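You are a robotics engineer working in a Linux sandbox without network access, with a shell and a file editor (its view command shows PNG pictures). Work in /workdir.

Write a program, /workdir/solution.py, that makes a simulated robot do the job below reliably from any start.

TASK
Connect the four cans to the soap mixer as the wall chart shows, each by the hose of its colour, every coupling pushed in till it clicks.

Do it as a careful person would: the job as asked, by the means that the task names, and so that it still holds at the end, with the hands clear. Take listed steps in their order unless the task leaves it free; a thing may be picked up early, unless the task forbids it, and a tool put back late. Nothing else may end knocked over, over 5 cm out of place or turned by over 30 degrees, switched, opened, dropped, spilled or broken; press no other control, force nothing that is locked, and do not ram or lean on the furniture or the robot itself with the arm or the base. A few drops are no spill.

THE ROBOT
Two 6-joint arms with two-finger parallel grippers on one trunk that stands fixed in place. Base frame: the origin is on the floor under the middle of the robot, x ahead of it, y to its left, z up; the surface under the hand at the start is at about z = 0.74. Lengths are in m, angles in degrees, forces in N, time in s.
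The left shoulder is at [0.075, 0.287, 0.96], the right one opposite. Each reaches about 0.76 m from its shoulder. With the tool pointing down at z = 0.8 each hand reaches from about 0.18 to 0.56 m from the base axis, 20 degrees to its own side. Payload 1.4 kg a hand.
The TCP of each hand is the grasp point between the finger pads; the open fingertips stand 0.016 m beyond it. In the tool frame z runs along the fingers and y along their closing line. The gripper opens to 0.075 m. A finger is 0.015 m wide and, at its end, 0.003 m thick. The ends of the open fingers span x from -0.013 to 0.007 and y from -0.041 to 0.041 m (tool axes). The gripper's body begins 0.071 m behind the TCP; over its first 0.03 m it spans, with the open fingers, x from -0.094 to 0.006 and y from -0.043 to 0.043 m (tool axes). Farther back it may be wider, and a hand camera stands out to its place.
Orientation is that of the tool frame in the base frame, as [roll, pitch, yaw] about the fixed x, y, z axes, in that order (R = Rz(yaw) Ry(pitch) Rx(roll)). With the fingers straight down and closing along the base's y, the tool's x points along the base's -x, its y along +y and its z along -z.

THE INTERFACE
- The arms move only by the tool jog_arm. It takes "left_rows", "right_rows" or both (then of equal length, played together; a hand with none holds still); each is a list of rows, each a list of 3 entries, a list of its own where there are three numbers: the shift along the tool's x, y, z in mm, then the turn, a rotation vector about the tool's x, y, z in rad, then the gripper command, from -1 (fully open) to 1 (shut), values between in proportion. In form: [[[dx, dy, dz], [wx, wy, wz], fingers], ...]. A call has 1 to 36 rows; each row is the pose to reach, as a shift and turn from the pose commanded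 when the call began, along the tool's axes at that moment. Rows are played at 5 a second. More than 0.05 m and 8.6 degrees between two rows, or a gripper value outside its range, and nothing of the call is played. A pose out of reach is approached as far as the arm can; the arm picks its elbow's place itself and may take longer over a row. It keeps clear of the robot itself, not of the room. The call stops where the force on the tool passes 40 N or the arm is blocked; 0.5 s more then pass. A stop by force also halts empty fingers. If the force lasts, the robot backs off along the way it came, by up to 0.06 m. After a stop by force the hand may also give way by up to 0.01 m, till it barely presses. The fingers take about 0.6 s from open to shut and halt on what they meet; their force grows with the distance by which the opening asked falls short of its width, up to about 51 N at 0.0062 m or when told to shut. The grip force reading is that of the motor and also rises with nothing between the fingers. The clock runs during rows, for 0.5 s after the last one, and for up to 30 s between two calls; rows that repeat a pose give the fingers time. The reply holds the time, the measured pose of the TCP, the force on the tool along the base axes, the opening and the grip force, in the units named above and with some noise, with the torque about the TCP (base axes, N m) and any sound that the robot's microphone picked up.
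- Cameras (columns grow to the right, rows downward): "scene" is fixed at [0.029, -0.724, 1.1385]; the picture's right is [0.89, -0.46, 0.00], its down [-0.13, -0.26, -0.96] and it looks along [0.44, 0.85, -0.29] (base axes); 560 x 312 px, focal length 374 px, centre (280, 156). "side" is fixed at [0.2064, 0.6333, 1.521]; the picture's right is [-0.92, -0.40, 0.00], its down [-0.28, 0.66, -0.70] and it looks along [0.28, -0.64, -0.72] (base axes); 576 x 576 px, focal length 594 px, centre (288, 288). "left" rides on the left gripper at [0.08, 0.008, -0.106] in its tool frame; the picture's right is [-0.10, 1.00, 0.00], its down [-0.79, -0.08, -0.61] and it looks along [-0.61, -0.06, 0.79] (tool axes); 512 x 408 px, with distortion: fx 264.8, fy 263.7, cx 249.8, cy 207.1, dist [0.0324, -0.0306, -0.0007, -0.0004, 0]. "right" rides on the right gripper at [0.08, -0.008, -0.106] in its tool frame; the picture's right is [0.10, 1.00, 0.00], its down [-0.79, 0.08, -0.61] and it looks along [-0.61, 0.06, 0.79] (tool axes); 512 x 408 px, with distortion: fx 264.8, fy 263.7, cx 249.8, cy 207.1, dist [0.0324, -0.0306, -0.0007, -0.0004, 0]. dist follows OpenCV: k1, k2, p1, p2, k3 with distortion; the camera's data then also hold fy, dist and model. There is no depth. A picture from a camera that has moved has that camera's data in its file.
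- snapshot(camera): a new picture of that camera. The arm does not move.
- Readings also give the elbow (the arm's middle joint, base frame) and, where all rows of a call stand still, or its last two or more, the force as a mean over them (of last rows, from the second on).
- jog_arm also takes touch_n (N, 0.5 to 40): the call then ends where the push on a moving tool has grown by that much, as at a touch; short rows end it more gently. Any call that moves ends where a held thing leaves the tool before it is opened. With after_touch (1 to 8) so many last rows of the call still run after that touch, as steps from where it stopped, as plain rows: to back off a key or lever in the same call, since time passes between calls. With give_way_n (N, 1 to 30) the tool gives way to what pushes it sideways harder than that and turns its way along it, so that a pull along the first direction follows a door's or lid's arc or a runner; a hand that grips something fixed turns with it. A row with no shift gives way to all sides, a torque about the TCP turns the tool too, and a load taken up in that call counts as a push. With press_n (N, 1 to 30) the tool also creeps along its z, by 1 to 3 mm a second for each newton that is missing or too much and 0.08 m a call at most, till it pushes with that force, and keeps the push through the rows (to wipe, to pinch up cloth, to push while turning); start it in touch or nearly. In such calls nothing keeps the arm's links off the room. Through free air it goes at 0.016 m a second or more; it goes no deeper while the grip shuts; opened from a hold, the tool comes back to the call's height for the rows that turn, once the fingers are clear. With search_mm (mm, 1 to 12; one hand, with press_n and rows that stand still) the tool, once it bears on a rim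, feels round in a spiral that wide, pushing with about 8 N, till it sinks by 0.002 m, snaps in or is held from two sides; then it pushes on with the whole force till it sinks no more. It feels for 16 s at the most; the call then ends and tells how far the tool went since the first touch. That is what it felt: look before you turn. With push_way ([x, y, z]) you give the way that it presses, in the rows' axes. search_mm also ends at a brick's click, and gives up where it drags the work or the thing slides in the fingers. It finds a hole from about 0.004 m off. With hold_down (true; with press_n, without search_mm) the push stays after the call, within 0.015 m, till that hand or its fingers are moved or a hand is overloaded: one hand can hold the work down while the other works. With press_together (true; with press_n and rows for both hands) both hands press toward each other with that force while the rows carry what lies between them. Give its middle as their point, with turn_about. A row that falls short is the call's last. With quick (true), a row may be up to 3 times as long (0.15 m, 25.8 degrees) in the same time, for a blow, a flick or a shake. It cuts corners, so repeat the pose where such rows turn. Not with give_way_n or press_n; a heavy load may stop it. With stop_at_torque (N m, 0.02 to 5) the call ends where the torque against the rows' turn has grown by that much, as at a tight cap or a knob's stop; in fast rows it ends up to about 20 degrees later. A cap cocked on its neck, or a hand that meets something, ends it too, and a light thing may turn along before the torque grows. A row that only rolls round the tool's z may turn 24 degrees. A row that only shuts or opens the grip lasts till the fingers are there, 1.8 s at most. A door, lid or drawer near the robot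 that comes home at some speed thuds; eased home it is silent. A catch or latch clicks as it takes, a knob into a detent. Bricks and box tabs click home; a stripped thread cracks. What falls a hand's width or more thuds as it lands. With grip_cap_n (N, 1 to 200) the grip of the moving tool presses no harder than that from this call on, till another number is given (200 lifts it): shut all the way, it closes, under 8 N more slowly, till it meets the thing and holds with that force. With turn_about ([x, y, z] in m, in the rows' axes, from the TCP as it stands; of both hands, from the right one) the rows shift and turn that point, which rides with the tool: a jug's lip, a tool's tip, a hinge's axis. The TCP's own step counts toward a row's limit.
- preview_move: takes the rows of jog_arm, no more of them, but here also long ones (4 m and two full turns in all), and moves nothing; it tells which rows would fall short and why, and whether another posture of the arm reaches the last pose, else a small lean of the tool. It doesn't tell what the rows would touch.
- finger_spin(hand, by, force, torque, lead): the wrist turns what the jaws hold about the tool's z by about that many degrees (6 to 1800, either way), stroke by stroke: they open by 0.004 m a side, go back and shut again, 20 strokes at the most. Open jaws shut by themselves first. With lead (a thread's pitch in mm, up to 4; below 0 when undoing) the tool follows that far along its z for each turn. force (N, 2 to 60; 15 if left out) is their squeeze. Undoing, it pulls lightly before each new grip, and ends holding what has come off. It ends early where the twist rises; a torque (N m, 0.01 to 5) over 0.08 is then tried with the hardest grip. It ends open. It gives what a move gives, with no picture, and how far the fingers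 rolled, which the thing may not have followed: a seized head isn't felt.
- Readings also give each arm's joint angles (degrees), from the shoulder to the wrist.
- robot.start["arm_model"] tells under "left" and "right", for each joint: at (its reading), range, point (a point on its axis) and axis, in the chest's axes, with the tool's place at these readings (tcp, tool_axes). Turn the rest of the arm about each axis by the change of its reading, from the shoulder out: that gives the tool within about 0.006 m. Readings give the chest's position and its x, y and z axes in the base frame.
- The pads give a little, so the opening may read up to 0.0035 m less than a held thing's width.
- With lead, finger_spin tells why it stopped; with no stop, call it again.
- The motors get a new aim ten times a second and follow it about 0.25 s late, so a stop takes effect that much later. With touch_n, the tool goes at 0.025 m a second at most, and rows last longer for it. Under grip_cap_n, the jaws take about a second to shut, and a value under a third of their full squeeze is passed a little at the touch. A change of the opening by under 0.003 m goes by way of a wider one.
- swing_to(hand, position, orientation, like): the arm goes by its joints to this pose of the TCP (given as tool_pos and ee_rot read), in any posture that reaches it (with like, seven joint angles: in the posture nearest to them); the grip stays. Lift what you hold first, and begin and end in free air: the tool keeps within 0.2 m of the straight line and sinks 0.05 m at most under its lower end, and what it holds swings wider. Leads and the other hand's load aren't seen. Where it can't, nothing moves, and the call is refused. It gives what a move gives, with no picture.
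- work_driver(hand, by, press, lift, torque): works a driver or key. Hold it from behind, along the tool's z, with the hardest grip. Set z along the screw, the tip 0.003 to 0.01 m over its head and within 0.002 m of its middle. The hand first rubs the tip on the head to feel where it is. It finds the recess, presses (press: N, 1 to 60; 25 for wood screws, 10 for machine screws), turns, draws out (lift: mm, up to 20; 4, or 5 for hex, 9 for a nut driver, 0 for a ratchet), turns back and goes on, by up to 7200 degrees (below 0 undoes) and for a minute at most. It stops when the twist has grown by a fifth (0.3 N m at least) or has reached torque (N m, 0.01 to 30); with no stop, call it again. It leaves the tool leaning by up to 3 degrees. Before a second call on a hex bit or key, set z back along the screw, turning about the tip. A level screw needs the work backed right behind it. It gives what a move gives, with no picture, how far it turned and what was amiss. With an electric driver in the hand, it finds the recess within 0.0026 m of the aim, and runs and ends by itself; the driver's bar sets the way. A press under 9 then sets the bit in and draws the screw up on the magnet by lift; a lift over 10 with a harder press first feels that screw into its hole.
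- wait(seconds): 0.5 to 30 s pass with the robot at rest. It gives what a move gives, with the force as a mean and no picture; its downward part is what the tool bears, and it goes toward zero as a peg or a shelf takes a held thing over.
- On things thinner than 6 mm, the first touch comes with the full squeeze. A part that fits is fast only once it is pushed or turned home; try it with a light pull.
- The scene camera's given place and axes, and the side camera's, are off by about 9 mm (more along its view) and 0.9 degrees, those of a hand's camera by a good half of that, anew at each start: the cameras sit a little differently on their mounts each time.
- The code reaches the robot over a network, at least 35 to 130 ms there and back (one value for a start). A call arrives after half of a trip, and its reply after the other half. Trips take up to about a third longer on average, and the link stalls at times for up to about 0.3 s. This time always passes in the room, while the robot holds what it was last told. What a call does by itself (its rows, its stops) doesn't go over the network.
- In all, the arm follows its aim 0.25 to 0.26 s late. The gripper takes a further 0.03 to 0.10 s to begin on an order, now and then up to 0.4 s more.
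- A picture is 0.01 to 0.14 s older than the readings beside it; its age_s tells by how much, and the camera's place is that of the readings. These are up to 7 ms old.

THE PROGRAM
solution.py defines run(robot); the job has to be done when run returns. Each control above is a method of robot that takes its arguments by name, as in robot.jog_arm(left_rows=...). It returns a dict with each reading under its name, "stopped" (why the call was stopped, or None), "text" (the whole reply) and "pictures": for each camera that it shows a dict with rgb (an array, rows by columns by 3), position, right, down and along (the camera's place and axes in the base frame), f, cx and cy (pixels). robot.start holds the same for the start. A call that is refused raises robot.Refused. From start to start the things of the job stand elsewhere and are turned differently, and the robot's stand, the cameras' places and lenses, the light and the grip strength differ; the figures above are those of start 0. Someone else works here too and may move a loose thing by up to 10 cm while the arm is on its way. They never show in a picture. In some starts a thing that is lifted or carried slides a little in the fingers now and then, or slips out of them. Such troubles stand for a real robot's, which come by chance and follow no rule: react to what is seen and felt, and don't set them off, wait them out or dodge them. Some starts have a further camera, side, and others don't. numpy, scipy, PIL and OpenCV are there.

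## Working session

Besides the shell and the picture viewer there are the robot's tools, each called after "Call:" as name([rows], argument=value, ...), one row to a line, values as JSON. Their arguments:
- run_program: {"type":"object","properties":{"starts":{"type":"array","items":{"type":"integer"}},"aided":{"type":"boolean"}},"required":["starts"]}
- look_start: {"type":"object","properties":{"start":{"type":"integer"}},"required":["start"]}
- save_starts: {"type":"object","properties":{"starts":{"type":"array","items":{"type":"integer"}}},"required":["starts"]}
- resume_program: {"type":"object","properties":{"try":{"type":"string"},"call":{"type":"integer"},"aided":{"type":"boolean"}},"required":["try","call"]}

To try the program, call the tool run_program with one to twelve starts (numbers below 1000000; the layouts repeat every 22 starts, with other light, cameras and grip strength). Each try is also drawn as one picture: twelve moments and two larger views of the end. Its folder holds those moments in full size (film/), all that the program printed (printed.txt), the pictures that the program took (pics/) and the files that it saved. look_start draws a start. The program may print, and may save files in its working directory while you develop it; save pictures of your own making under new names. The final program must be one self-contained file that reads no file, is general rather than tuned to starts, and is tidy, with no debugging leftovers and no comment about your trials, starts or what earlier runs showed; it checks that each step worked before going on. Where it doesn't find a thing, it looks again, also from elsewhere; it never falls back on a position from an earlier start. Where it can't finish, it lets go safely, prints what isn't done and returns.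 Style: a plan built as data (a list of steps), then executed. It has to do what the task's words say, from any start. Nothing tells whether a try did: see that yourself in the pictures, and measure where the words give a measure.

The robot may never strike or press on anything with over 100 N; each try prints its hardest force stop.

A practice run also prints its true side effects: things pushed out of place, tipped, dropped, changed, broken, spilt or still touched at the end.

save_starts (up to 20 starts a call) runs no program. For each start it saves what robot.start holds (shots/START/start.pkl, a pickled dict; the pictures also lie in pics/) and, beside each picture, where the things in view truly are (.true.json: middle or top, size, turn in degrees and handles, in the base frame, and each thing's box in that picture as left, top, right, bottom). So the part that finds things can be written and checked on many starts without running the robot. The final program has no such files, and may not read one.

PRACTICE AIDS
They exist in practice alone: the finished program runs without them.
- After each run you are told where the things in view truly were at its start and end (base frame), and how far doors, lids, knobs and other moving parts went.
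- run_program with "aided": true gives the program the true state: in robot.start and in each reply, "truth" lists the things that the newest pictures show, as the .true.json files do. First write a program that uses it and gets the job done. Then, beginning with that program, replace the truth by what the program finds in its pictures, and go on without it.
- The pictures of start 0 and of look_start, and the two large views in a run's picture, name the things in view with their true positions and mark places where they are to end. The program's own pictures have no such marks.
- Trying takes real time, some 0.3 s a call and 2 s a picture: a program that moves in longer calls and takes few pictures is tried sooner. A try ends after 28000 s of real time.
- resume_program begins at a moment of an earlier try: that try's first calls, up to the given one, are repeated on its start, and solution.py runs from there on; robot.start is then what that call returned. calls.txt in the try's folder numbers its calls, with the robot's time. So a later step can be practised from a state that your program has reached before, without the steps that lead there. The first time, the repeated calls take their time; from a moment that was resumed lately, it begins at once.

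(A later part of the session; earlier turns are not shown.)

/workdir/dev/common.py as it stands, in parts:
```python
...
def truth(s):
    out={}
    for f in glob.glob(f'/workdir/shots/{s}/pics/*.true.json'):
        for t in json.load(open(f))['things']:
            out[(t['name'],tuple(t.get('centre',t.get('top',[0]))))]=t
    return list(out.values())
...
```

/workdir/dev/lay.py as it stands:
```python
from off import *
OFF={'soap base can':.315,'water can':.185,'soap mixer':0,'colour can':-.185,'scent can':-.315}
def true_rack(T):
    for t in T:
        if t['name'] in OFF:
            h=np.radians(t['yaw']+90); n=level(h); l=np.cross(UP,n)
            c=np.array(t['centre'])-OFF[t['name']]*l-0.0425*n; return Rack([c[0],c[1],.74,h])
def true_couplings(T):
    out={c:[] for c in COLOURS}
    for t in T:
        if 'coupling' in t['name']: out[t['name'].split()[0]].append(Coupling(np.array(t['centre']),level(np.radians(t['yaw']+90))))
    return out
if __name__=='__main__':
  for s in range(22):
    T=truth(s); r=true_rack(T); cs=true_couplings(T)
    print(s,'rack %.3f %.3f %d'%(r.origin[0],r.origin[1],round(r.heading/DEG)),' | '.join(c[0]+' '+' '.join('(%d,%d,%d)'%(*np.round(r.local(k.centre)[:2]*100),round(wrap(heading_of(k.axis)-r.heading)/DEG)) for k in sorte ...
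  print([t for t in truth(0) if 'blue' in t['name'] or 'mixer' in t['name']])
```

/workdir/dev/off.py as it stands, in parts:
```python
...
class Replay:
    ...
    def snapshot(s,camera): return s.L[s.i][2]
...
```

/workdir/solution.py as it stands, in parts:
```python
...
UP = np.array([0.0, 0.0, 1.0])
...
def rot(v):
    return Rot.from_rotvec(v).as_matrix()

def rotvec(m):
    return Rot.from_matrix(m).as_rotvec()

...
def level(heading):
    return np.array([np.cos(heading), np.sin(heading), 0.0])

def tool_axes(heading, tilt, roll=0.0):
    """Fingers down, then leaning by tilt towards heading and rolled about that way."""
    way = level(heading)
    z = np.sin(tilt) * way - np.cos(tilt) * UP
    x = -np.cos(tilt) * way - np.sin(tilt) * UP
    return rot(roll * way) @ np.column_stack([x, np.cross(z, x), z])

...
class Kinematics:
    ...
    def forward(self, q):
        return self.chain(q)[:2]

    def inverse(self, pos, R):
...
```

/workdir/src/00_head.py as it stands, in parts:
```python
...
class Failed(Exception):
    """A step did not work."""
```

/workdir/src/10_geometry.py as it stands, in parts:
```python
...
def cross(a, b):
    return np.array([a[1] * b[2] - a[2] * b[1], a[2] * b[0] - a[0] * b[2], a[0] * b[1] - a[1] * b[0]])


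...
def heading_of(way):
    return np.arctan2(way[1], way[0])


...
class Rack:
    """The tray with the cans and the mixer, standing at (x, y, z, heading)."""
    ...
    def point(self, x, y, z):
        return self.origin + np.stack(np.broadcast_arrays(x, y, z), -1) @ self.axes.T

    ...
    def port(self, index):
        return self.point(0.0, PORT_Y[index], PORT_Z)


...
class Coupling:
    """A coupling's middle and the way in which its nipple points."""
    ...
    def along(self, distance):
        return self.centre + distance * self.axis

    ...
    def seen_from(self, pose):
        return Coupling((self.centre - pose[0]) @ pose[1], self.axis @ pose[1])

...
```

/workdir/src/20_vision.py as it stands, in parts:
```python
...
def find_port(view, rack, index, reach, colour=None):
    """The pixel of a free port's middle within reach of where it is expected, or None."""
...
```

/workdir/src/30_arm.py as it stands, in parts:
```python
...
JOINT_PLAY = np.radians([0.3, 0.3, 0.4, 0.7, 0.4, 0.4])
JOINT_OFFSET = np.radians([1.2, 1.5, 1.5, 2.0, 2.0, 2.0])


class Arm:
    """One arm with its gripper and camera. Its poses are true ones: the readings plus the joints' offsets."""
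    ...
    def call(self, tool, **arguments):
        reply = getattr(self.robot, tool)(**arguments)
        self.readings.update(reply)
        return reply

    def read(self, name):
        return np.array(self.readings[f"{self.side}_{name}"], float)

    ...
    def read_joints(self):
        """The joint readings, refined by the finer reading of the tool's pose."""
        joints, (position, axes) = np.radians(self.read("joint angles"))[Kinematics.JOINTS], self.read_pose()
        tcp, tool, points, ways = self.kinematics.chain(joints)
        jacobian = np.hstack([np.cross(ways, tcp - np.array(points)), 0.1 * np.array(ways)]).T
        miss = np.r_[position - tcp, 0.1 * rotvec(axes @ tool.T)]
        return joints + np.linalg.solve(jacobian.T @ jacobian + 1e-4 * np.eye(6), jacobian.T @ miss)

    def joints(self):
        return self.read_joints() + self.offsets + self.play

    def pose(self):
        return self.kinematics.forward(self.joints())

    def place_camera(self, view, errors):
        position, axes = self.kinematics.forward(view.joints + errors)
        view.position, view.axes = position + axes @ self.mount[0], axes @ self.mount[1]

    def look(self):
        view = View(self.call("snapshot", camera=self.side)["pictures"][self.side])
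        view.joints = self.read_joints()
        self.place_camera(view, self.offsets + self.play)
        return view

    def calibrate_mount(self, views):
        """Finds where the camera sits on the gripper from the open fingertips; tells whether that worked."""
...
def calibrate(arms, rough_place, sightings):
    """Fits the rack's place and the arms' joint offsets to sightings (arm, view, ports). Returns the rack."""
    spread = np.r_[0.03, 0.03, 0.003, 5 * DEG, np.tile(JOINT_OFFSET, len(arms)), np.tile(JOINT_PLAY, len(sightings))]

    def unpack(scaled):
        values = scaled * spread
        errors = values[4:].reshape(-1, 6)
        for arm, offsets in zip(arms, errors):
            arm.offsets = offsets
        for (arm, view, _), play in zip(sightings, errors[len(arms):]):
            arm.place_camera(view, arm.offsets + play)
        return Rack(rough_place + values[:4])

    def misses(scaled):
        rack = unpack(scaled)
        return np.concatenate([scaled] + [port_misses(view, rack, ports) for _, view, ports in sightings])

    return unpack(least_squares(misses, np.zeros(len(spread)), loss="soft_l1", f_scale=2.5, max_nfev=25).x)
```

```bash
cd /workdir/dev; ls ../shots/18 ../shots/18/pics ../shots/17/pics ../shots/19/pics ../shots/20/pics ../shots/21/pics; ls ../pics | head; python3 -c "
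from common import *
print([t for t in truth(0) if 'blue' in t['name'] or 'mixer' in t['name']])
for s in range(40): print(s,len(truth(s)),end='; ')
"
```

```text
../shots/17/pics:
000_left.json
000_left.png
000_left.true.json
000_right.json
000_right.png
000_right.true.json
000_scene.json
000_scene.png
000_scene.true.json
000_side.json
000_side.png
000_side.true.json

../shots/18:
pics
start.pkl

../shots/18/pics:
000_left.json
000_left.png
000_left.true.json
000_right.json
000_right.png
000_right.true.json
000_scene.json
000_scene.png
000_scene.true.json
000_side.json
000_side.png
000_side.true.json

../shots/19/pics:
000_left.json
000_left.png
000_left.true.json
000_right.json
000_right.png
000_right.true.json
000_scene.json
000_scene.png
000_scene.true.json
000_side.json
000_side.png
000_side.true.json

../shots/20/pics:
000_left.json
000_left.png
000_left.true.json
000_right.json
000_right.png
000_right.true.json
000_scene.json
000_scene.png
000_scene.true.json
000_side.json
000_side.png
000_side.true.json

../shots/21/pics:
000_left.json
000_left.png
000_left.true.json
000_right.json
000_right.png
000_right.true.json
000_scene.json
000_scene.png
000_scene.true.json
000_side.json
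000_side.png
000_side.true.json
[{'name': 'blue hose', 'centre': [0.495, 0.059, 0.744], 'corners': [[0.489, 0.291, 0.749], [0.501, -0.173, 0.749], [0.501, -0.173, 0.749], [0.489, 0.291, 0.749]], 'top_z': 0.749, 'box': [130, 183, 371, 214]}, {'name': 'blue coupling', 'centre': [0.489, 0.315, 0.749], 'size': [0.018, 0.018, 0.053], 'yaw': 1.0, 'tilt': 90, 'foot_top_z': [0.74, 0.758], 'box': [370, 179, 402, 190]}, {'name': 'blue coupling', 'centre': [0.501, -0.198, 0.749], 'size': [0.018, 0.018, 0.053], 'yaw': -179.0, 'tilt': 90, 'foot_top_z': [0.74, 0.758], 'box': [105, 208, 133, 219]}, {'name': 'soap mixer', 'centre': [0.588, -0.005, 0.826], 'size': [0.21, 0.085, 0.172], 'yaw': -90.0, 'tilt': 0, 'foot_top_z': [0.74, 0.912], 'box': [178, 217, 276, 307]}]
0 16; 1 16; 2 16; 3 16; 4 16; 5 16; 6 16; 7 16; 8 16; 9 16; 10 16; 11 16; 12 16; 13 16; 14 16; 15 16; 16 16; 17 16; 18 16; 19 16; 20 16; 21 16; 22 16; 23 16; 24 16; 25 16; 26 16; 27 16; 28 16; 29 16; 30 16; 31 16; 32 16; 33 16; 34 16; 35 16; 36 16; 37 16; 38 16; 39 16; 
```

```bash
cd /workdir/dev; python3 -c "
from common import *
for t in truth(18): print(t)
"; sed -i 's/for s in range(22):/for s in (19,20,21):/' lay.py; python3 lay.py | head -3
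```

```text
{'name': 'yellow hose', 'centre': [0.356, 0.067, 0.745], 'corners': [[0.323, -0.158, 0.749], [0.323, -0.158, 0.749], [0.35, 0.297, 0.749], [0.35, 0.297, 0.749]], 'top_z': 0.749, 'box': [77, 118, 375, 155]}
{'name': 'yellow coupling', 'centre': [0.35, 0.321, 0.749], 'size': [0.018, 0.018, 0.053], 'yaw': 0.0, 'tilt': 90, 'foot_top_z': [0.739, 0.759], 'box': [374, 111, 412, 126]}
{'name': 'yellow coupling', 'centre': [0.316, -0.181, 0.749], 'size': [0.018, 0.018, 0.053], 'yaw': 163.0, 'tilt': 90, 'foot_top_z': [0.738, 0.76], 'box': [39, 126, 79, 141]}
{'name': 'blue hose', 'centre': [0.453, 0.067, 0.744], 'corners': [[0.448, 0.299, 0.749], [0.457, -0.165, 0.749], [0.457, -0.165, 0.749], [0.448, 0.299, 0.749]], 'top_z': 0.749, 'box': [112, 170, 364, 204]}
{'name': 'blue coupling', 'centre': [0.448, 0.323, 0.749], 'size': [0.018, 0.018, 0.053], 'yaw': 1.0, 'tilt': 90, 'foot_top_z': [0.74, 0.758], 'box': [363, 166, 396, 178]}
{'name': 'blue coupling', 'centre': [0.457, -0.19, 0.749], 'size': [0.018, 0.018, 0.053], 'yaw': -179.0, 'tilt': 90, 'foot_top_z': [0.74, 0.758], 'box': [85, 198, 114, 209]}
{'name': 'red hose', 'centre': [0.344, -0.053, 0.744], 'corners': [[0.301, 0.173, 0.749], [0.39, -0.278, 0.749], [0.39, -0.278, 0.749], [0.301, 0.173, 0.749]], 'top_z': 0.749, 'box': [31, 95, 293, 181]}
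{'name': 'red coupling', 'centre': [0.297, 0.197, 0.749], 'size': [0.018, 0.018, 0.053], 'yaw': 10.0, 'tilt': 90, 'foot_top_z': [0.74, 0.758], 'box': [292, 82, 330, 101]}
{'name': 'red coupling', 'centre': [0.392, -0.302, 0.749], 'size': [0.018, 0.018, 0.053], 'yaw': -174.0, 'tilt': 90, 'foot_top_z': [0.74, 0.758], 'box': [5, 175, 33, 188]}
{'name': 'green hose', 'centre': [0.404, 0.073, 0.744], 'corners': [[0.403, 0.305, 0.749], [0.405, -0.159, 0.749], [0.405, -0.159, 0.749], [0.403, 0.305, 0.749]], 'top_z': 0.749, 'box': [102, 148, 374, 182]}
{'name': 'green coupling', 'centre': [0.403, 0.329, 0.749], 'size': [0.018, 0.018, 0.053], 'yaw': 0.0, 'tilt': 90, 'foot_top_z': [0.74, 0.758], 'box': [372, 142, 408, 156]}
{'name': 'green coupling', 'centre': [0.405, -0.184, 0.749], 'size': [0.018, 0.018, 0.053], 'yaw': -180.0, 'tilt': 90, 'foot_top_z': [0.74, 0.758], 'box': [72, 175, 104, 187]}
{'name': 'mould side', 'centre': [0.455, -0.465, 0.768], 'size': [0.28, 0.016, 0.055], 'yaw': 180.0, 'tilt': 0, 'foot_top_z': [0.74, 0.795], 'box': [-23, 223, 18, 277]}
{'name': 'yoke', 'centre': [0.445, -0.415, 0.755], 'size': [0.016, 0.184, 0.03], 'yaw': -90.0, 'tilt': 0, 'foot_top_z': [0.74, 0.77], 'box': [-23, 193, 21, 249]}
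{'name': 'mould side', 'centre': [0.455, -0.515, 0.768], 'size': [0.28, 0.016, 0.055], 'yaw': 0.0, 'tilt': 0, 'foot_top_z': [0.74, 0.795], 'box': [-22, 262, -12, 278]}
{'name': 'yoke', 'centre': [0.31, -0.72, 0.755], 'size': [0.016, 0.184, 0.03], 'yaw': 0.0, 'tilt': 0, 'foot_top_z': [0.74, 0.77]}
19 rack 0.495 0.045 0 y (-4,15,75) (-10,-35,-100) | b (-7,34,78) (-12,-17,-95) | r (-26,28,95) (-22,-23,-85) | g (-17,30,91) (-16,-21,-89)
20 rack 0.544 0.045 0 y (-20,29,92) (-18,-22,-88) | b (-9,15,94) (-5,-36,-86) | r (-23,22,92) (-21,-29,-88) | g (-6,32,89) (-7,-19,-93)
21 rack 0.495 0.045 0 y (-20,20,91) (-19,-31,-89) | b (-6,14,92) (-4,-37,-88) | r (-23,25,87) (-26,-26,-93) | g (-18,30,94) (-14,-21,-86)
```

View /workdir/shots/18/pics/000_side.png

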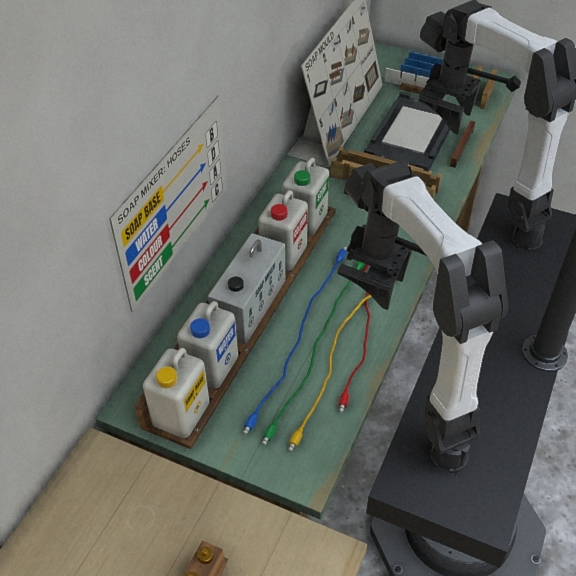

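```bash
cd /workdir; sed -i 's/for s in (19,20,21):/for s in [s for s in range(22) if s!=18]:/' dev/lay.py
python3 - <<'E'
s=open('src/30_arm.py').read()
s=s.replace('''    def place_camera(self, view, errors):''','''    def follow(self, path, hold=1, **options):
        """Moves through these joint angles, with the fingers at self.opening. Returns the last reply."""
        fingers = float(np.clip(1 - 2 * self.opening / FULL_OPENING, -1, 1))
        poses = [self.kinematics.forward(joints - self.offsets - self.play) for joints in path + path[-1:] * hold]
        for first in range(0, len(poses), ROWS_PER_CALL):
            position, axes = self.kinematics.forward(self.read_joints())
            rows = [[(1000 * (p - position) @ axes).tolist(), rotvec(axes.T @ r).tolist(), fingers]
                    for p, r in poses[first:first + ROWS_PER_CALL]]
            reply = self.call("jog_arm", **{f"{self.side}_rows": rows}, **options)
            if reply["stopped"]:
                break
        return reply

    def line(self, pose, step=0.02, start=None):
        """Joint angles along the straight line to that pose."""
        position, axes = start or self.pose()
        shift, turn = pose[0] - position, rotvec(pose[1] @ axes.T)
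        count = 1 + int(max(np.linalg.norm(shift) / step, np.linalg.norm(turn) / ROW_TURN))
        path = [self.kinematics.inverse((position + shift * k / count, rot(turn * k / count) @ axes))
                for k in range(1, count + 1)]
        if any(joints is None for joints in path):
            raise Failed(f"a place is out of the {self.side} arm's reach")
        return path

    def sweep(self, start, end):
        """Joint angles evenly between start and end, close enough for rows."""
        poses = [self.kinematics.forward(joints) for joints in np.linspace(start, end, 7)]
        count = max(max(np.linalg.norm(b[0] - a[0]) / ROW_SHIFT, np.linalg.norm(rotvec(a[1].T @ b[1])) / ROW_TURN)
                    for a, b in zip(poses, poses[1:]))
        return list(np.linspace(start, end, int(6 * count) + 2)[1:])

    def move(self, pose, step=0.02, **options):
        return self.follow(self.line(pose, step), **options)

    def shift(self, way, step=0.02, **options):
        position, axes = self.pose()
        return self.move((position + way, axes), step, **options)

    def settle(self, pose, tolerance=0.001, step=0.02):
        """Moves to a pose in free air and makes up for what the soft joints fall short."""
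        for _ in range(4):
            if self.move(pose, step)["stopped"]:
                raise Failed(f"the {self.side} hand met something")
            if np.linalg.norm(self.pose()[0] - pose[0]) < tolerance:
                return

    def grip(self, opening):
        self.opening = opening
        self.follow([self.joints()], hold=3)
        return float(self.read("gripper_width"))

    def place_camera(self, view, errors):''')
s=s.replace('''JOINT_OFFSET = np.radians([1.2, 1.5, 1.5, 2.0, 2.0, 2.0])
''','''JOINT_OFFSET = np.radians([1.2, 1.5, 1.5, 2.0, 2.0, 2.0])
ROWS_PER_CALL, ROW_SHIFT, ROW_TURN = 26, 0.03, 6 * DEG
''')
open('src/30_arm.py','w').write(s)
E
cat > dev/lib0.py <<'E'

import pickle, time, builtins, traceback
_LOG=[]
def note(*a): _LOG.append(' '.join(str(x) for x in a))
np.set_printoptions(precision=4,suppress=True,linewidth=200)
class Rec:
    def __init__(s, robot):
        s.r=robot; s.log=[('start',{},robot.start)]; s.start=robot.start; s.Refused=robot.Refused; s.now=dict(robot.start); s.extra=[]
    def __getattr__(s,n):
        f=getattr(s.r,n)
        def g(**kw):
            out=f(**kw); s.log.append((n,kw,out)); s.now.update(out)
            h='left' if 'left_rows' in kw else 'right'
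            if n=='jog_arm':
                rows=kw[h+'_rows']
                note('  #%d'%(len(s.log)-1),h,len(rows),np.round(rows[-1][0],1),'g%.2f'%rows[-1][2],{k:(np.round(v,2) if k=='push_way' else v) for k,v in kw.items() if 'rows' not in k} or '','t=',out.get('t'),out[h+'_tool_pos'],'F',out[h+'_wrist_force'],'w',out[h+'_gripper_width'],out[h+'_grip_force'],out.get('stopped') or '',{k:v for k,v in out.items() if k not in s.start and k not in('stopped','text','taken')} or '')
            else: note('  #%d'%(len(s.log)-1),n,{k:v for k,v in kw.items() if 'rows' not in k})
            return out
        return g
    def dump(s):
        pickle.dump(s.log,open('log.pkl','wb')); pickle.dump(s.extra,open('extra.pkl','wb')); open('notes.txt','w').write('\n'.join(_LOG)+'\n')
OFF={'soap base can':.315,'water can':.185,'soap mixer':0,'colour can':-.185,'scent can':-.315}
def things(o):
    t=o['truth']; return t['things'] if isinstance(t,dict) else t
def true_place(T):
    for t in T:
        if t['name'] in OFF:
            h=np.radians(t['yaw']+90); n=level(h); l=np.cross(UP,n)
            c=np.array(t['centre'])-OFF[t['name']]*l-0.0425*n; return np.array([c[0],c[1],.74,h])
def true_couplings(T,colour):
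    return sorted([Coupling(np.array(t['centre']),level(np.radians(t['yaw']+90))) for t in T if t['name']==colour+' coupling'],key=lambda k:-k.centre[1])
E
cat > dev/e3.py <<'E'

def run(robot):
    r=Rec(robot); readings=dict(robot.start); arms={h:Arm(r,readings,h) for h in('left','right')}
    try:
        place=true_place(things(robot.start)); rack=Rack(place); cols=dict(zip(CAN_PORTS,COLOURS)); S=[]
        def go(a,p,R): return a.follow(a.sweep(a.joints(),a.kinematics.inverse((np.array(p,float),R))))
        def home(a): go(a,[0.3,0.33*a.sign,1.0],tool_axes(0,20*DEG))
        for a in arms.values(): home(a)
        for a in arms.values():
            s=a.sign; V=[]
            for p,hd,tl in (([0.42,0.2*s,1.15],-10,60),([0.36,0.22*s,1.02],-10,35),([0.34,0.25*s,1.02],0,0),(rack.point(-.12,.25*s,.12),-25,40),(rack.point(-.12,.15*s,.12),25,40),(rack.point(-.08,.05*s,.08),0,45)):
                go(a,p,tool_axes(hd*s*DEG,tl*DEG)); V.append(a.look())
            note('mount',a.calibrate_mount(V[:2]))
            for v in V[1:]:
                ports={}
                for idx,reach in ((CAN_PORTS,.05),(range(8),.02)):
                    a.place_camera(v,a.offsets)
                    for k in idx:
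                        px=find_port(v,rack,k,reach,cols.get(k))
                        if px is not None: ports[k]=px
                    if ports: calibrate(list(arms.values()),place,S+[(a,v,ports)])
                if ports: S.append((a,v,ports))
                note(list(ports),a.offsets/DEG)
            home(a)
        def show(colour):
            for t in things(r.now):
                if t['name']==colour+' coupling': note('     truth',t['centre'],t['yaw'],t['tilt'])
        def pick(a,c,colour,tilt=45,flip=0):
            R=tool_axes(heading_of(c.axis)+flip*np.pi,tilt*DEG); p=c.along(SHOULDER-(0.029 if tilt>30 else 0.014))+0.0085*UP
            a.opening=0.04; go(a,p+.12*UP,R); a.look(); a.settle((p+.06*UP,R)); a.look(); a.settle((p+.02*UP,R)); a.look()
            a.move((p,R),0.005,hold=2); a.look(); note('pose',a.pose()[0],p)
            o=a.shift(-0.008*UP,0.001,touch_n=4); note(o['text']); note('pose',a.pose()[0]); a.shift(0.001*UP)
            a.grip(0); a.look(); show(colour); a.shift(0.08*UP); a.look(); show(colour); note('pose',a.pose()[0])
            return c.seen_from((p,R))
        def plug(a,held,k,colour,off=(0,0),**kw):
            R=tool_axes(rack.heading,45*DEG); tip=R@held.along(NIPPLE_END)
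            at=lambda gap,dz=0:(rack.port(k)-gap*rack.inward+(dz+off[1])*UP+off[0]*rack.axes[:,1]-tip,R)
            go(a,*at(.09,.04)); a.look(); a.settle(at(.03,-.012)); a.look(); show(colour); a.settle(at(.01,-.012)); a.look(); show(colour)
            a.settle(at(.006)); a.look(); show(colour)
            for _ in range(2):
                c=min(true_couplings(things(r.now),colour),key=lambda c:np.linalg.norm(c.centre-rack.port(k)))
                d=rack.port(k)-.006*rack.inward+off[1]*UP+off[0]*rack.axes[:,1]-c.along(NIPPLE_END); note('corr',d)
                p,R2=a.pose(); a.settle((p+d,R2),0.0007); a.look(); show(colour)
            o=a.follow([a.joints()],hold=kw.pop('hold',3),push_way=(rack.inward@a.pose()[1]).tolist(),**kw); note(o['text']); a.look(); show(colour); r.snapshot(camera='scene');  r.snapshot(camera='side')
            o=a.shift(-0.01*rack.inward,0.001,touch_n=6); note(o['text']); a.look(); show(colour)
            a.grip(0.03); a.look(); show(colour); a.shift(0.04*UP-0.01*rack.inward); a.look(); a.shift(0.08*UP-0.06*rack.inward); a.look(); show(colour)
        T=things(robot.start); L,R_=arms['left'],arms['right']
        plug(L,pick(L,true_couplings(T,'green')[0],'green'),4,'green',press_n=20,search_mm=5); home(L); L.look()
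        plug(L,pick(L,true_couplings(things(r.now),'red')[0],'red'),2,'red',off=(.002,.002),press_n=20,search_mm=5); home(L); L.look()
        go(R_,[0.34,-0.2,1.02],tool_axes(0,0)); R_.look()
        c=true_couplings(things(r.now),'green')[-1]; note('green free',c)
        held=pick(R_,c,'green',0,1 if c.axis[1]<0 and c.axis[0]<.3 else 0)
        R=tool_axes(0,0) if held.axis[0]<0 else tool_axes(115*DEG,0)
        p=np.array([.36,-.30,.7575]); go(R_,p+.05*UP,R); R_.settle((p+.02*UP,R)); R_.move((p,R),.005); R_.look(); show('green'); R_.grip(.04); R_.shift(.08*UP); R_.look(); show('green'); r.snapshot(camera='side')
        plug(R_,pick(R_,true_couplings(things(r.now),'green')[-1],'green'),7,'green',press_n=20,hold=20); home(R_); R_.look(); r.snapshot(camera='side')
    except Exception:
        print(traceback.format_exc()[-900:])
    finally:
        r.dump()
E
cat src/[0-8]*.py dev/lib0.py dev/e3.py | sed 's/spread = np.r_\[0.03, 0.03, 0.003, 5 \* DEG/spread = np.r_[1e-4,1e-4,1e-4,1e-4/' > solution.py; python3 -c "import solution"
```

```text
(no output)
```

Call:
run_program(starts=[0], aided=true)

```text
start 0: the program ran to its end; ended at 149 s after 119 calls; force stops 0; side effects: none; picture: runs/005_start0/film.png
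truly, at the start (base frame, m): yellow hose middle [0.36, -0.02, 0.744]; yellow coupling middle [0.35, 0.236, 0.749], turned 2.0 degrees; yellow coupling middle [0.369, -0.277, 0.749], turned -178.0 degrees; blue hose middle [0.495, 0.059, 0.744]; blue coupling middle [0.489, 0.315, 0.749], turned 1.0 degrees; blue coupling middle [0.501, -0.198, 0.749], turned -179.0 degrees; red hose middle [0.321, 0.04, 0.744]; red coupling middle [0.31, 0.297, 0.749], turned 2.0 degrees; red coupling middle [0.333, -0.216, 0.749], turned -177.0 degrees; green hose middle [0.407, 0.089, 0.744]; green coupling middle [0.419, 0.346, 0.749], turned -3.0 degrees; green coupling middle [0.395, -0.167, 0.749], turned 177.0 degrees; colour can middle [0.587, -0.19, 0.83], turned -90.0 degrees; water can middle [0.587, 0.18, 0.83], turned -90.0 degrees; soap mixer middle [0.588, -0.005, 0.826], turned -90.0 degrees; scent can middle [0.587, -0.32, 0.83], turned -90.0 degrees
truly, at the end (base frame, m): yellow hose middle [0.35, -0.021, 0.744]; yellow coupling middle [0.35, 0.234, 0.749], turned -1.0 degrees; yellow coupling middle [0.369, -0.276, 0.749], turned -178.0 degrees; blue hose middle [0.495, 0.059, 0.744]; blue coupling middle [0.489, 0.315, 0.749], turned 1.0 degrees; blue coupling middle [0.501, -0.198, 0.749], turned -179.0 degrees; red hose middle [0.321, 0.04, 0.744]; red coupling middle [0.311, 0.297, 0.749], turned 3.0 degrees; red coupling middle [0.333, -0.216, 0.749], turned -178.0 degrees; green hose middle [0.397, -0.024, 0.763]; green coupling middle [0.532, -0.03, 0.796], turned -92.0 degrees; green coupling middle [0.404, -0.213, 0.749], turned -161.0 degrees; soap mixer middle [0.588, -0.005, 0.826], turned -90.0 degrees; water can middle [0.587, 0.18, 0.83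], turned -90.0 degrees; soap base can middle [0.587, 0.31, 0.83], turned -90.0 degrees; colour can middle [0.587, -0.19, 0.83], turned -90.0 degrees
Traceback (most recent call last):
  File "solution.py", line 544, in run
    plug(L,pick(L,true_couplings(things(r.now),'red')[0],'red'),2,'red',off=(.002,.002),press_n=20,search_mm=5); home(L); L.look()
    ~~~~^^^^^^^^^^^^^^^^^^^^^^^^^^^^^^^^^^^^^^^^^^^^^^^^^^^^^^^^^^^^^^^^^^^^^^^^^^^^^^^^^^^^^^^^^^^^^^^^^^^^^^^
  File "solution.py", line 538, in plug
    p,R2=a.pose(); a.settle((p+d,R2),0.0007); a.look(); show(colour)
                   ~~~~~~~~^^^^^^^^^^^^^^^^^
  File "solution.py", line 398, in settle
    if self.move(pose, step)["stopped"]:
       ~~~~~~~~~^^^^^^^^^^^^
  File "solution.py", line 389, in move
    return self.follow(self.line(pose, step), **options)
                       ~~~~~~~~~^^^^^^^^^^^^
  File "solution.py", line 378, in line
    raise Failed(f"a place is out of the {self.side} arm's reach")
<run_path>.Failed: a place is out of the left arm's reach
```

```bash
cd /workdir; sed -n '/#29/,$p' runs/005_start0/notes.txt | cut -c1-260 | grep -v 'right_\|chest\|elbow\|joint angles\|snapshot'
```

```text
  #29 left 18 [-60.4   4.2 158.4] g-0.07  t= 54.8 [0.4149, 0.3322, 0.8606] F [-4.4, 1.6, 1.2] w 0.0402 0.1  {"left joints allow a turn about the tool's z of": [220.0, -20.0]}
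  #31 left 4 [40.  -3.8 44.3] g-0.07  t= 56.4 [0.4165, 0.3341, 0.8014] F [-4.4, 1.2, 1.6] w 0.0402 0.2  {"left joints allow a turn about the tool's z of": [220.0, -10.0]}
  #32 left 2 [ 1.   0.7 -0.2] g-0.07  t= 57.4 [0.4166, 0.3326, 0.8008] F [-0.1, 0.4, 1.4] w 0.0402 0.1  {"left joints allow a turn about the tool's z of": [220.0, -10.0]}
  #33 left 2 [-0.5  0.9  0.4] g-0.07  t= 58.5 [0.4153, 0.3337, 0.7996] F [4.7, -1.3, -1.5] w 0.0402 0.1  {"left joints allow a turn about the tool's z of": [220.0, -10.0]}
  #34 left 2 [-0.6 -0.4 -1.2] g-0.07  t= 59.5 [0.4155, 0.3328, 0.7995] F [-1.4, 0.9, -2.3] w 0.0402 0.0  {"left joints allow a turn about the tool's z of": [220.0, -10.0]}
  #36 left 3 [26.6  0.1 28.5] g-0.07  t= 60.9 [0.4135, 0.3335, 0.764] F [-3.1, 1.1, 1.3] w 0.0402 0.0  {"left joints allow a turn about the tool's z of": [220.0, -10.0]}
  #37 left 2 [ 2.3 -0.7  2.5] g-0.07  t= 62.0 [0.4152, 0.3348, 0.7612] F [0.3, -0.4, 1.7] w 0.0402 0.1  {"left joints allow a turn about the tool's z of": [220.0, -10.0]}
  #38 left 2 [ 1.4  1.1 -0.4] g-0.07  t= 63.0 [0.4143, 0.3328, 0.7595] F [-3.0, 1.3, 2.3] w 0.0402 0.1  {"left joints allow a turn about the tool's z of": [220.0, -10.0]}
  #39 left 2 [-1.2  0.3 -0.3] g-0.07  t= 64.0 [0.4151, 0.3334, 0.7597] F [-2.4, 2.1, 1.1] w 0.0402 0.0  {"left joints allow a turn about the tool's z of": [220.0, -10.0]}
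pose [0.4174 0.3319 0.7661] [0.4182 0.3305 0.7575]
  #43 left 10 [ 5.7 -0.   5.7] g-0.07 {'touch_n': 4} t= 67.8 [0.4134, 0.3344, 0.7502] F [0.8, -3.5, 3.0] w 0.0402 0.0 stopped in row 5 (left hand): the force on the tool changed by as much as was asked; the commanded pose now lies on the row's line, as far alo
t: 67.8
left_tool_pos: [0.4134, 0.3344, 0.7502]
left_ee_rot: [175.9, 45.4, -96.4]
left_wrist_force: [0.8, -3.5, 3.0]
left_ft_torque: [0.06, 0.13, 0.01]
left_gripper_width: 0.0402
left_grip_force: 0.0
left joints allow a turn about the tool's z of: [220.0, -20.0]
stopped in row 5 (left hand): the force on the tool changed by as much as was asked; the commanded pose now lies on the row's line, as far along as the tool got
pose [0.4181 0.3313 0.7673]
  #44 left 2 [-0.7  0.  -0.7] g-0.07  t= 68.8 [0.4134, 0.3344, 0.7504] F [4.4, -3.4, 1.7] w 0.0398 0.1  {"left joints allow a turn about the tool's z of": [220.0, -20.0]}
     truth [0.414, 0.346, 0.749] -5.0 90
     truth [0.395, -0.167, 0.749] 177.0 90
  #47 left 5 [-57.3   0.8 -56.6] g1.00  t= 72.2 [0.4168, 0.3348, 0.8292] F [-0.7, -0.4, -2.8] w 0.0164 51.2  {"left joints allow a turn about the tool's z of": [220.0, -20.0]}
     truth [0.418, 0.346, 0.827] -5.0 90
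     truth [0.396, -0.155, 0.749] 179.0 90
pose [0.4182 0.3322 0.8458]
  #49 left 16 [ 256.1  -19.1 -254.4] g1.00  t= 76.3 [0.4145, -0.0235, 0.8275] F [-4.4, 4.9, 1.3] w 0.0164 50.9  {"left joints allow a turn about the tool's z of": [160.0, -70.0]}
  #51 left 6 [-3.2 -1.4 83.3] g1.00  t= 78.3 [0.4747, -0.0258, 0.7694] F [-3.6, 3.7, 1.8] w 0.0164 51.1  {"left joints allow a turn about the tool's z of": [160.0, -80.0]}
  #52 left 2 [ 0.6  1.8 -0.2] g1.00  t= 79.3 [0.4745, -0.0247, 0.7683] F [0.0, -0.2, 0.6] w 0.0164 51.5  {"left joints allow a turn about the tool's z of": [160.0, -80.0]}
  #53 left 2 [-0.3  0.7 -0.9] g1.00  t= 80.3 [0.4729, -0.0239, 0.7674] F [3.6, -4.8, -2.7] w 0.0164 51.4  {"left joints allow a turn about the tool's z of": [160.0, -80.0]}
  #54 left 2 [-2.1 -0.1 -0.5] g1.00  t= 81.4 [0.4738, -0.0236, 0.7676] F [-0.3, 0.0, -2.5] w 0.0164 51.3  {"left joints allow a turn about the tool's z of": [160.0, -80.0]}
     truth [0.48, -0.031, 0.768] -90.0 90
     truth [0.391, -0.211, 0.749] -12.0 90
  #56 left 3 [-15.4  -0.   13.1] g1.00  t= 82.8 [0.4959, -0.0239, 0.7733] F [-3.4, 3.6, 1.5] w 0.0164 51.2  {"left joints allow a turn about the tool's z of": [150.0, -80.0]}
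  #57 left 2 [4.7 0.2 2.2] g1.00  t= 83.8 [0.4937, -0.0245, 0.7685] F [-4.8, 4.4, 1.1] w 0.0164 50.7  {"left joints allow a turn about the tool's z of": [150.0, -80.0]}
     truth [0.502, -0.03, 0.77] -89.0 90
     truth [0.402, -0.214, 0.749] -163.0 90
  #59 left 2 [-11.6   0.7  -5.5] g1.00  t= 85.0 [0.4974, -0.0232, 0.777] F [4.2, -4.3, -1.6] w 0.0164 50.7  {"left joints allow a turn about the tool's z of": [150.0, -80.0]}
  #60 left 2 [-3.1 -0.7 -1.9] g1.00  t= 86.1 [0.4996, -0.0247, 0.7798] F [-0.4, -0.7, -1.8] w 0.0164 51.5  {"left joints allow a turn about the tool's z of": [150.0, -80.0]}
  #61 left 2 [ 0.5  0.7 -1.3] g1.00  t= 87.1 [0.4974, -0.0241, 0.781] F [4.1, -4.2, -2.8] w 0.0164 51.4  {"left joints allow a turn about the tool's z of": [150.0, -80.0]}
  #62 left 2 [-0.3  0.1  1.1] g1.00  t= 88.2 [0.4972, -0.0232, 0.7799] F [0.5, -1.7, -1.7] w 0.0164 50.7  {"left joints allow a turn about the tool's z of": [150.0, -80.0]}
     truth [0.504, -0.03, 0.78] -90.0 90
     truth [0.404, -0.213, 0.749] -162.0 90
corr [ 0.008 -0.     0.015]
  #64 left 2 [-16.3  -0.1  -5.1] g1.00  t= 89.3 [0.5069, -0.024, 0.7947] F [-0.6, 0.3, -2.6] w 0.0164 51.2  {"left joints allow a turn about the tool's z of": [150.0, -80.0]}
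  #65 left 2 [ 0.9  0.5 -0.8] g1.00  t= 90.4 [0.5057, -0.023, 0.7945] F [0.1, -1.1, -2.4] w 0.0164 50.8  {"left joints allow a turn about the tool's z of": [150.0, -80.0]}
     truth [0.512, -0.031, 0.795] -90.0 90
     truth [0.403, -0.214, 0.749] -162.0 90
corr [0.    0.001 0.   ]
  #67 left 2 [-0.  1. -0.] g1.00  t= 91.6 [0.5058, -0.0229, 0.7947] F [1.9, -2.9, -2.2] w 0.0164 50.9  {"left joints allow a turn about the tool's z of": [150.0, -80.0]}
  #68 left 2 [0.2 0.9 0.1] g1.00  t= 92.6 [0.5052, -0.0209, 0.7943] F [0.3, -0.5, -1.4] w 0.0164 51.5  {"left joints allow a turn about the tool's z of": [150.0, -80.0]}
  #69 left 2 [-0.5 -1.1  0.2] g1.00  t= 93.7 [0.5063, -0.0221, 0.7957] F [-1.3, 1.7, -0.2] w 0.0164 50.7  {"left joints allow a turn about the tool's z of": [150.0, -80.0]}
  #70 left 2 [1.2 0.1 0.4] g1.00  t= 94.7 [0.5063, -0.0222, 0.7957] F [-2.2, 1.3, -1.1] w 0.0164 51.0  {"left joints allow a turn about the tool's z of": [150.0, -80.0]}
     truth [0.513, -0.03, 0.797] -90.0 90
     truth [0.403, -0.214, 0.749] -162.0 90
  #72 left 4 [0. 0. 0.] g1.00 {'push_way': array([-0.71,  0.  ,  0.71]), 'press_n': 20, 'search_mm': 5} t= 101.3 [0.5259, -0.0202, 0.7971] F [-3.5, -0.2, 1.5] w 0.0164 50.9 stopped in row 4 (left hand): it sank and bears again, or is held from two sides; the c
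t: 101.3
left_tool_pos: [0.5259, -0.0202, 0.7971]
left_ee_rot: [174.8, 38.0, 173.8]
left_wrist_force: [-3.5, -0.2, 1.5]
left_mean force: [-16.1, 4.42, 6.72]
left_ft_torque: [0.05, -0.13, 0.03]
left_gripper_width: 0.0164
left_grip_force: 50.9
left joints allow a turn about the tool's z of: [150.0, -90.0]
the left tool went since the first touch: [0.007, 0.0004, 0.0013]
heard: snap
stopped in row 4 (left hand): it sank and bears again, or is held from two sides; the commanded pose is now the measured one
     truth [0.532, -0.029, 0.796] -93.0 86
     truth [0.403, -0.213, 0.749] -161.0 90
  #76 left 12 [ 7.5 -0.7 -6.4] g1.00 {'touch_n': 6} t= 102.9 [0.5251, -0.0208, 0.7973] F [4.2, -5.1, 0.4] w 0.0164 51.6 stopped in row 3 (left hand): the force on the tool changed by as much as was asked; the commanded pose now lies on the row's line, as far a
t: 102.9
left_tool_pos: [0.5251, -0.0208, 0.7973]
left_ee_rot: [174.9, 38.4, 173.8]
left_wrist_force: [4.2, -5.1, 0.4]
left_ft_torque: [-0.04, -0.02, -0.01]
left_gripper_width: 0.0164
left_grip_force: 51.6
left joints allow a turn about the tool's z of: [150.0, -90.0]
stopped in row 3 (left hand): the force on the tool changed by as much as was asked; the commanded pose now lies on the row's line, as far along as the tool got
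     truth [0.532, -0.029, 0.796] -93.0 87
     truth [0.403, -0.213, 0.749] -161.0 90
     truth [0.532, -0.03, 0.796] -92.0 88
     truth [0.404, -0.213, 0.749] -161.0 90
  #80 left 4 [-18.6   1.4 -36.9] g0.20  t= 106.5 [0.5171, -0.0201, 0.8353] F [-0.3, -0.3, -1.9] w 0.0296 0.0  {"left joints allow a turn about the tool's z of": [150.0, -90.0]}
  #82 left 6 [  -7.2   -0.2 -100.2] g0.20  t= 108.5 [0.458, -0.0253, 0.9175] F [0.2, 0.2, -2.1] w 0.0296 0.1  {"left joints allow a turn about the tool's z of": [150.0, -80.0]}
     truth [0.532, -0.03, 0.796] -92.0 88
     truth [0.404, -0.213, 0.749] -161.0 90
  #84 left 18 [ 100.9  353.1 -144.5] g0.20  t= 112.9 [0.3067, 0.3327, 0.9956] F [-0.2, 0.4, -0.3] w 0.0296 0.1  {"left joints allow a turn about the tool's z of": [120.0, -130.0]}
  #86 left 20 [ 39.6 -48.9 124.2] g-0.07  t= 117.5 [0.3071, 0.2806, 0.8691] F [4.0, -1.4, -0.1] w 0.0394 0.0  {'left hand out of reach, approached as far as the arm can': 'row 19 (row 19: joint 6 at its end (1 is at the shoulder); short by 0.002 m and 3.0 degr
  #88 left 5 [40.7 -6.2 48.4] g-0.07  t= 118.7 [0.3072, 0.2832, 0.8543] F [-2.1, 0.5, 1.4] w 0.0394 0.0  {'left hand out of reach, approached as far as the arm can': 'row 2 (row 2: joint 6 at its end (1 is at the shoulder); short by 0.017 m and 1.0 degrees)', 
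  #89 left 4 [33.  -4.6 35.5] g-0.07  t= 119.6 [0.3097, 0.2838, 0.8453] F [-2.1, 0.7, 1.9] w 0.0394 0.2  {'left hand out of reach, approached as far as the arm can': 'row 1 (row 1: joint 6 at its end (1 is at the shoulder); short by 0.007 m and 1.0 degrees)', 
  #90 left 3 [27.5 -1.  28.7] g-0.07  t= 120.4 [0.3099, 0.2856, 0.8351] F [-0.4, -1.1, 2.6] w 0.0394 0.1  {'left hand out of reach, approached as far as the arm can': 'row 1 (row 1: joint 6 at its end (1 is at the shoulder); short by 0.01 m and 1.0 degrees)', 
  #91 left 3 [22.  0. 20.] g-0.07  t= 121.2 [0.3098, 0.2871, 0.8283] F [-0.4, -0.7, 2.5] w 0.0394 0.1  {'left hand out of reach, approached as far as the arm can': 'row 1 (row 1: joint 6 at its end (1 is at the shoulder); short by 0.008 m and 1.0 degrees)', "l
  #93 left 5 [45.7 -0.3 43.7] g-0.07  t= 122.4 [0.3091, 0.2882, 0.8127] F [-1.1, 0.6, 2.4] w 0.0394 0.0  {'left hand out of reach, approached as far as the arm can': 'row 2 (row 2: joint 6 at its end (1 is at the shoulder); short by 0.016 m and 1.0 degrees)', 
  #94 left 4 [35.9  0.1 31.6] g-0.07  t= 123.3 [0.3092, 0.2888, 0.8046] F [0.0, 0.2, 1.6] w 0.0394 0.1  {'left hand out of reach, approached as far as the arm can': 'row 1 (row 1: joint 6 at its end (1 is at the shoulder); short by 0.009 m and 1.0 degrees)', "
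  #95 left 3 [30.8  0.6 25.2] g-0.07  t= 124.1 [0.3092, 0.2896, 0.7947] F [-1.4, 0.3, 1.7] w 0.0394 0.2  {'left hand out of reach, approached as far as the arm can': 'row 1 (row 1: joint 6 at its end (1 is at the shoulder); short by 0.01 m and 1.0 degrees)', "
  #96 left 3 [24.7  1.3 17.5] g-0.07  t= 125.0 [0.3094, 0.29, 0.7876] F [-0.9, 0.7, 2.9] w 0.0394 0.1  {'left hand out of reach, approached as far as the arm can': 'row 1 (row 1: joint 6 at its end (1 is at the shoulder); short by 0.008 m and 1.0 degrees)', "l
  #98 left 11 [33.7  1.7 27. ] g-0.07  t= 126.3 [0.309, 0.2908, 0.7779] F [-0.9, -1.4, 2.0] w 0.0394 0.1  {'left hand out of reach, approached as far as the arm can': 'row 3 (row 3: joint 6 at its end (1 is at the shoulder); short by 0.006 m and 1.0 degrees)',
pose [0.3125 0.2892 0.79  ] [0.3105 0.2815 0.7575]
  #100 left 10 [ 5.4 -0.1  6. ] g-0.07 {'touch_n': 4} t= 129.1 [0.3088, 0.291, 0.7703] F [0.0, -0.5, 1.1] w 0.0394 0.1  {"left joints allow a turn about the tool's z of": [250.0, 0.0]}
t: 129.1
left_tool_pos: [0.3088, 0.291, 0.7703]
left_ee_rot: [175.8, 43.2, -90.9]
left_wrist_force: [0.0, -0.5, 1.1]
left_ft_torque: [-0.01, 0.03, 0.02]
left_gripper_width: 0.0394
left_grip_force: 0.1
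left joints allow a turn about the tool's z of: [250.0, 0.0]
pose [0.3126 0.2893 0.7825]
  #101 left 2 [-0.7  0.  -0.7] g-0.07  t= 130.2 [0.3084, 0.2912, 0.7703] F [0.8, -1.3, 0.8] w 0.0394 0.0  {"left joints allow a turn about the tool's z of": [250.0, 0.0]}
     truth [0.311, 0.297, 0.749] 3.0 90
     truth [0.333, -0.216, 0.749] -178.0 90
  #104 left 5 [-55.4   1.5 -58.7] g1.00  t= 133.8 [0.3115, 0.2926, 0.8492] F [0.2, -1.5, -1.5] w 0.0 39.9  {"left joints allow a turn about the tool's z of": [250.0, 0.0]}
     truth [0.311, 0.297, 0.749] 3.0 90
     truth [0.333, -0.216, 0.749] -178.0 90
pose [0.3122 0.292  0.8607]
  #106 left 18 [ 170.9  -97.  -141.5] g1.00  t= 138.2 [0.4139, 0.0744, 0.8321] F [-2.6, 2.4, 2.4] w 0.0 39.0  {"left joints allow a turn about the tool's z of": [150.0, -80.0]}
  #108 left 6 [-4.4  1.8 82.7] g1.00  t= 140.2 [0.4733, 0.076, 0.7728] F [-4.7, 1.7, 2.2] w 0.0 39.3  {"left joints allow a turn about the tool's z of": [150.0, -90.0]}
  #109 left 2 [-0.8  0.9 -1.2] g1.00  t= 141.2 [0.474, 0.077, 0.7729] F [1.4, -1.5, -0.9] w 0.0 39.0  {"left joints allow a turn about the tool's z of": [150.0, -90.0]}
  #110 left 2 [-0.2 -0.1 -1.6] g1.00  t= 142.3 [0.4719, 0.0765, 0.7736] F [2.8, -2.0, -2.3] w 0.0 39.3  {"left joints allow a turn about the tool's z of": [150.0, -90.0]}
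  #111 left 2 [-1.3  0.4  0.3] g1.00  t= 143.3 [0.4745, 0.0762, 0.7757] F [-0.6, 1.1, -2.9] w 0.0 39.3  {"left joints allow a turn about the tool's z of": [150.0, -90.0]}
     truth [0.311, 0.297, 0.749] 3.0 90
     truth [0.333, -0.216, 0.749] -178.0 90
  #113 left 2 [-12.    1.1  14.3] g1.00  t= 144.5 [0.4947, 0.077, 0.7767] F [-4.3, 2.0, 1.7] w 0.0 39.3  {"left joints allow a turn about the tool's z of": [140.0, -90.0]}
  #114 left 2 [3.4 0.3 1.2] g1.00  t= 145.6 [0.4927, 0.0762, 0.7732] F [-0.2, 0.5, 2.4] w 0.0 39.4  {"left joints allow a turn about the tool's z of": [140.0, -90.0]}
  #115 left 2 [-0.4  1.   0. ] g1.00  t= 146.6 [0.4924, 0.0774, 0.7725] F [-3.5, 2.1, 1.8] w 0.0 39.3  {"left joints allow a turn about the tool's z of": [140.0, -90.0]}
  #116 left 2 [-1.1 -0.2 -0.3] g1.00  t= 147.7 [0.4921, 0.0785, 0.7721] F [-1.6, 1.0, -0.6] w 0.0 39.1  {"left joints allow a turn about the tool's z of": [140.0, -90.0]}
     truth [0.311, 0.297, 0.749] 3.0 90
     truth [0.333, -0.216, 0.749] -178.0 90
  #118 left 2 [-13.   -1.3  -6.2] g1.00  t= 148.8 [0.4977, 0.0775, 0.7849] F [0.5, -1.0, -2.8] w 0.0 38.9  {"left joints allow a turn about the tool's z of": [140.0, -90.0]}
     truth [0.311, 0.297, 0.749] 3.0 90
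     truth [0.333, -0.216, 0.749] -178.0 90
corr [ 0.2289 -0.2515  0.048 ]
```

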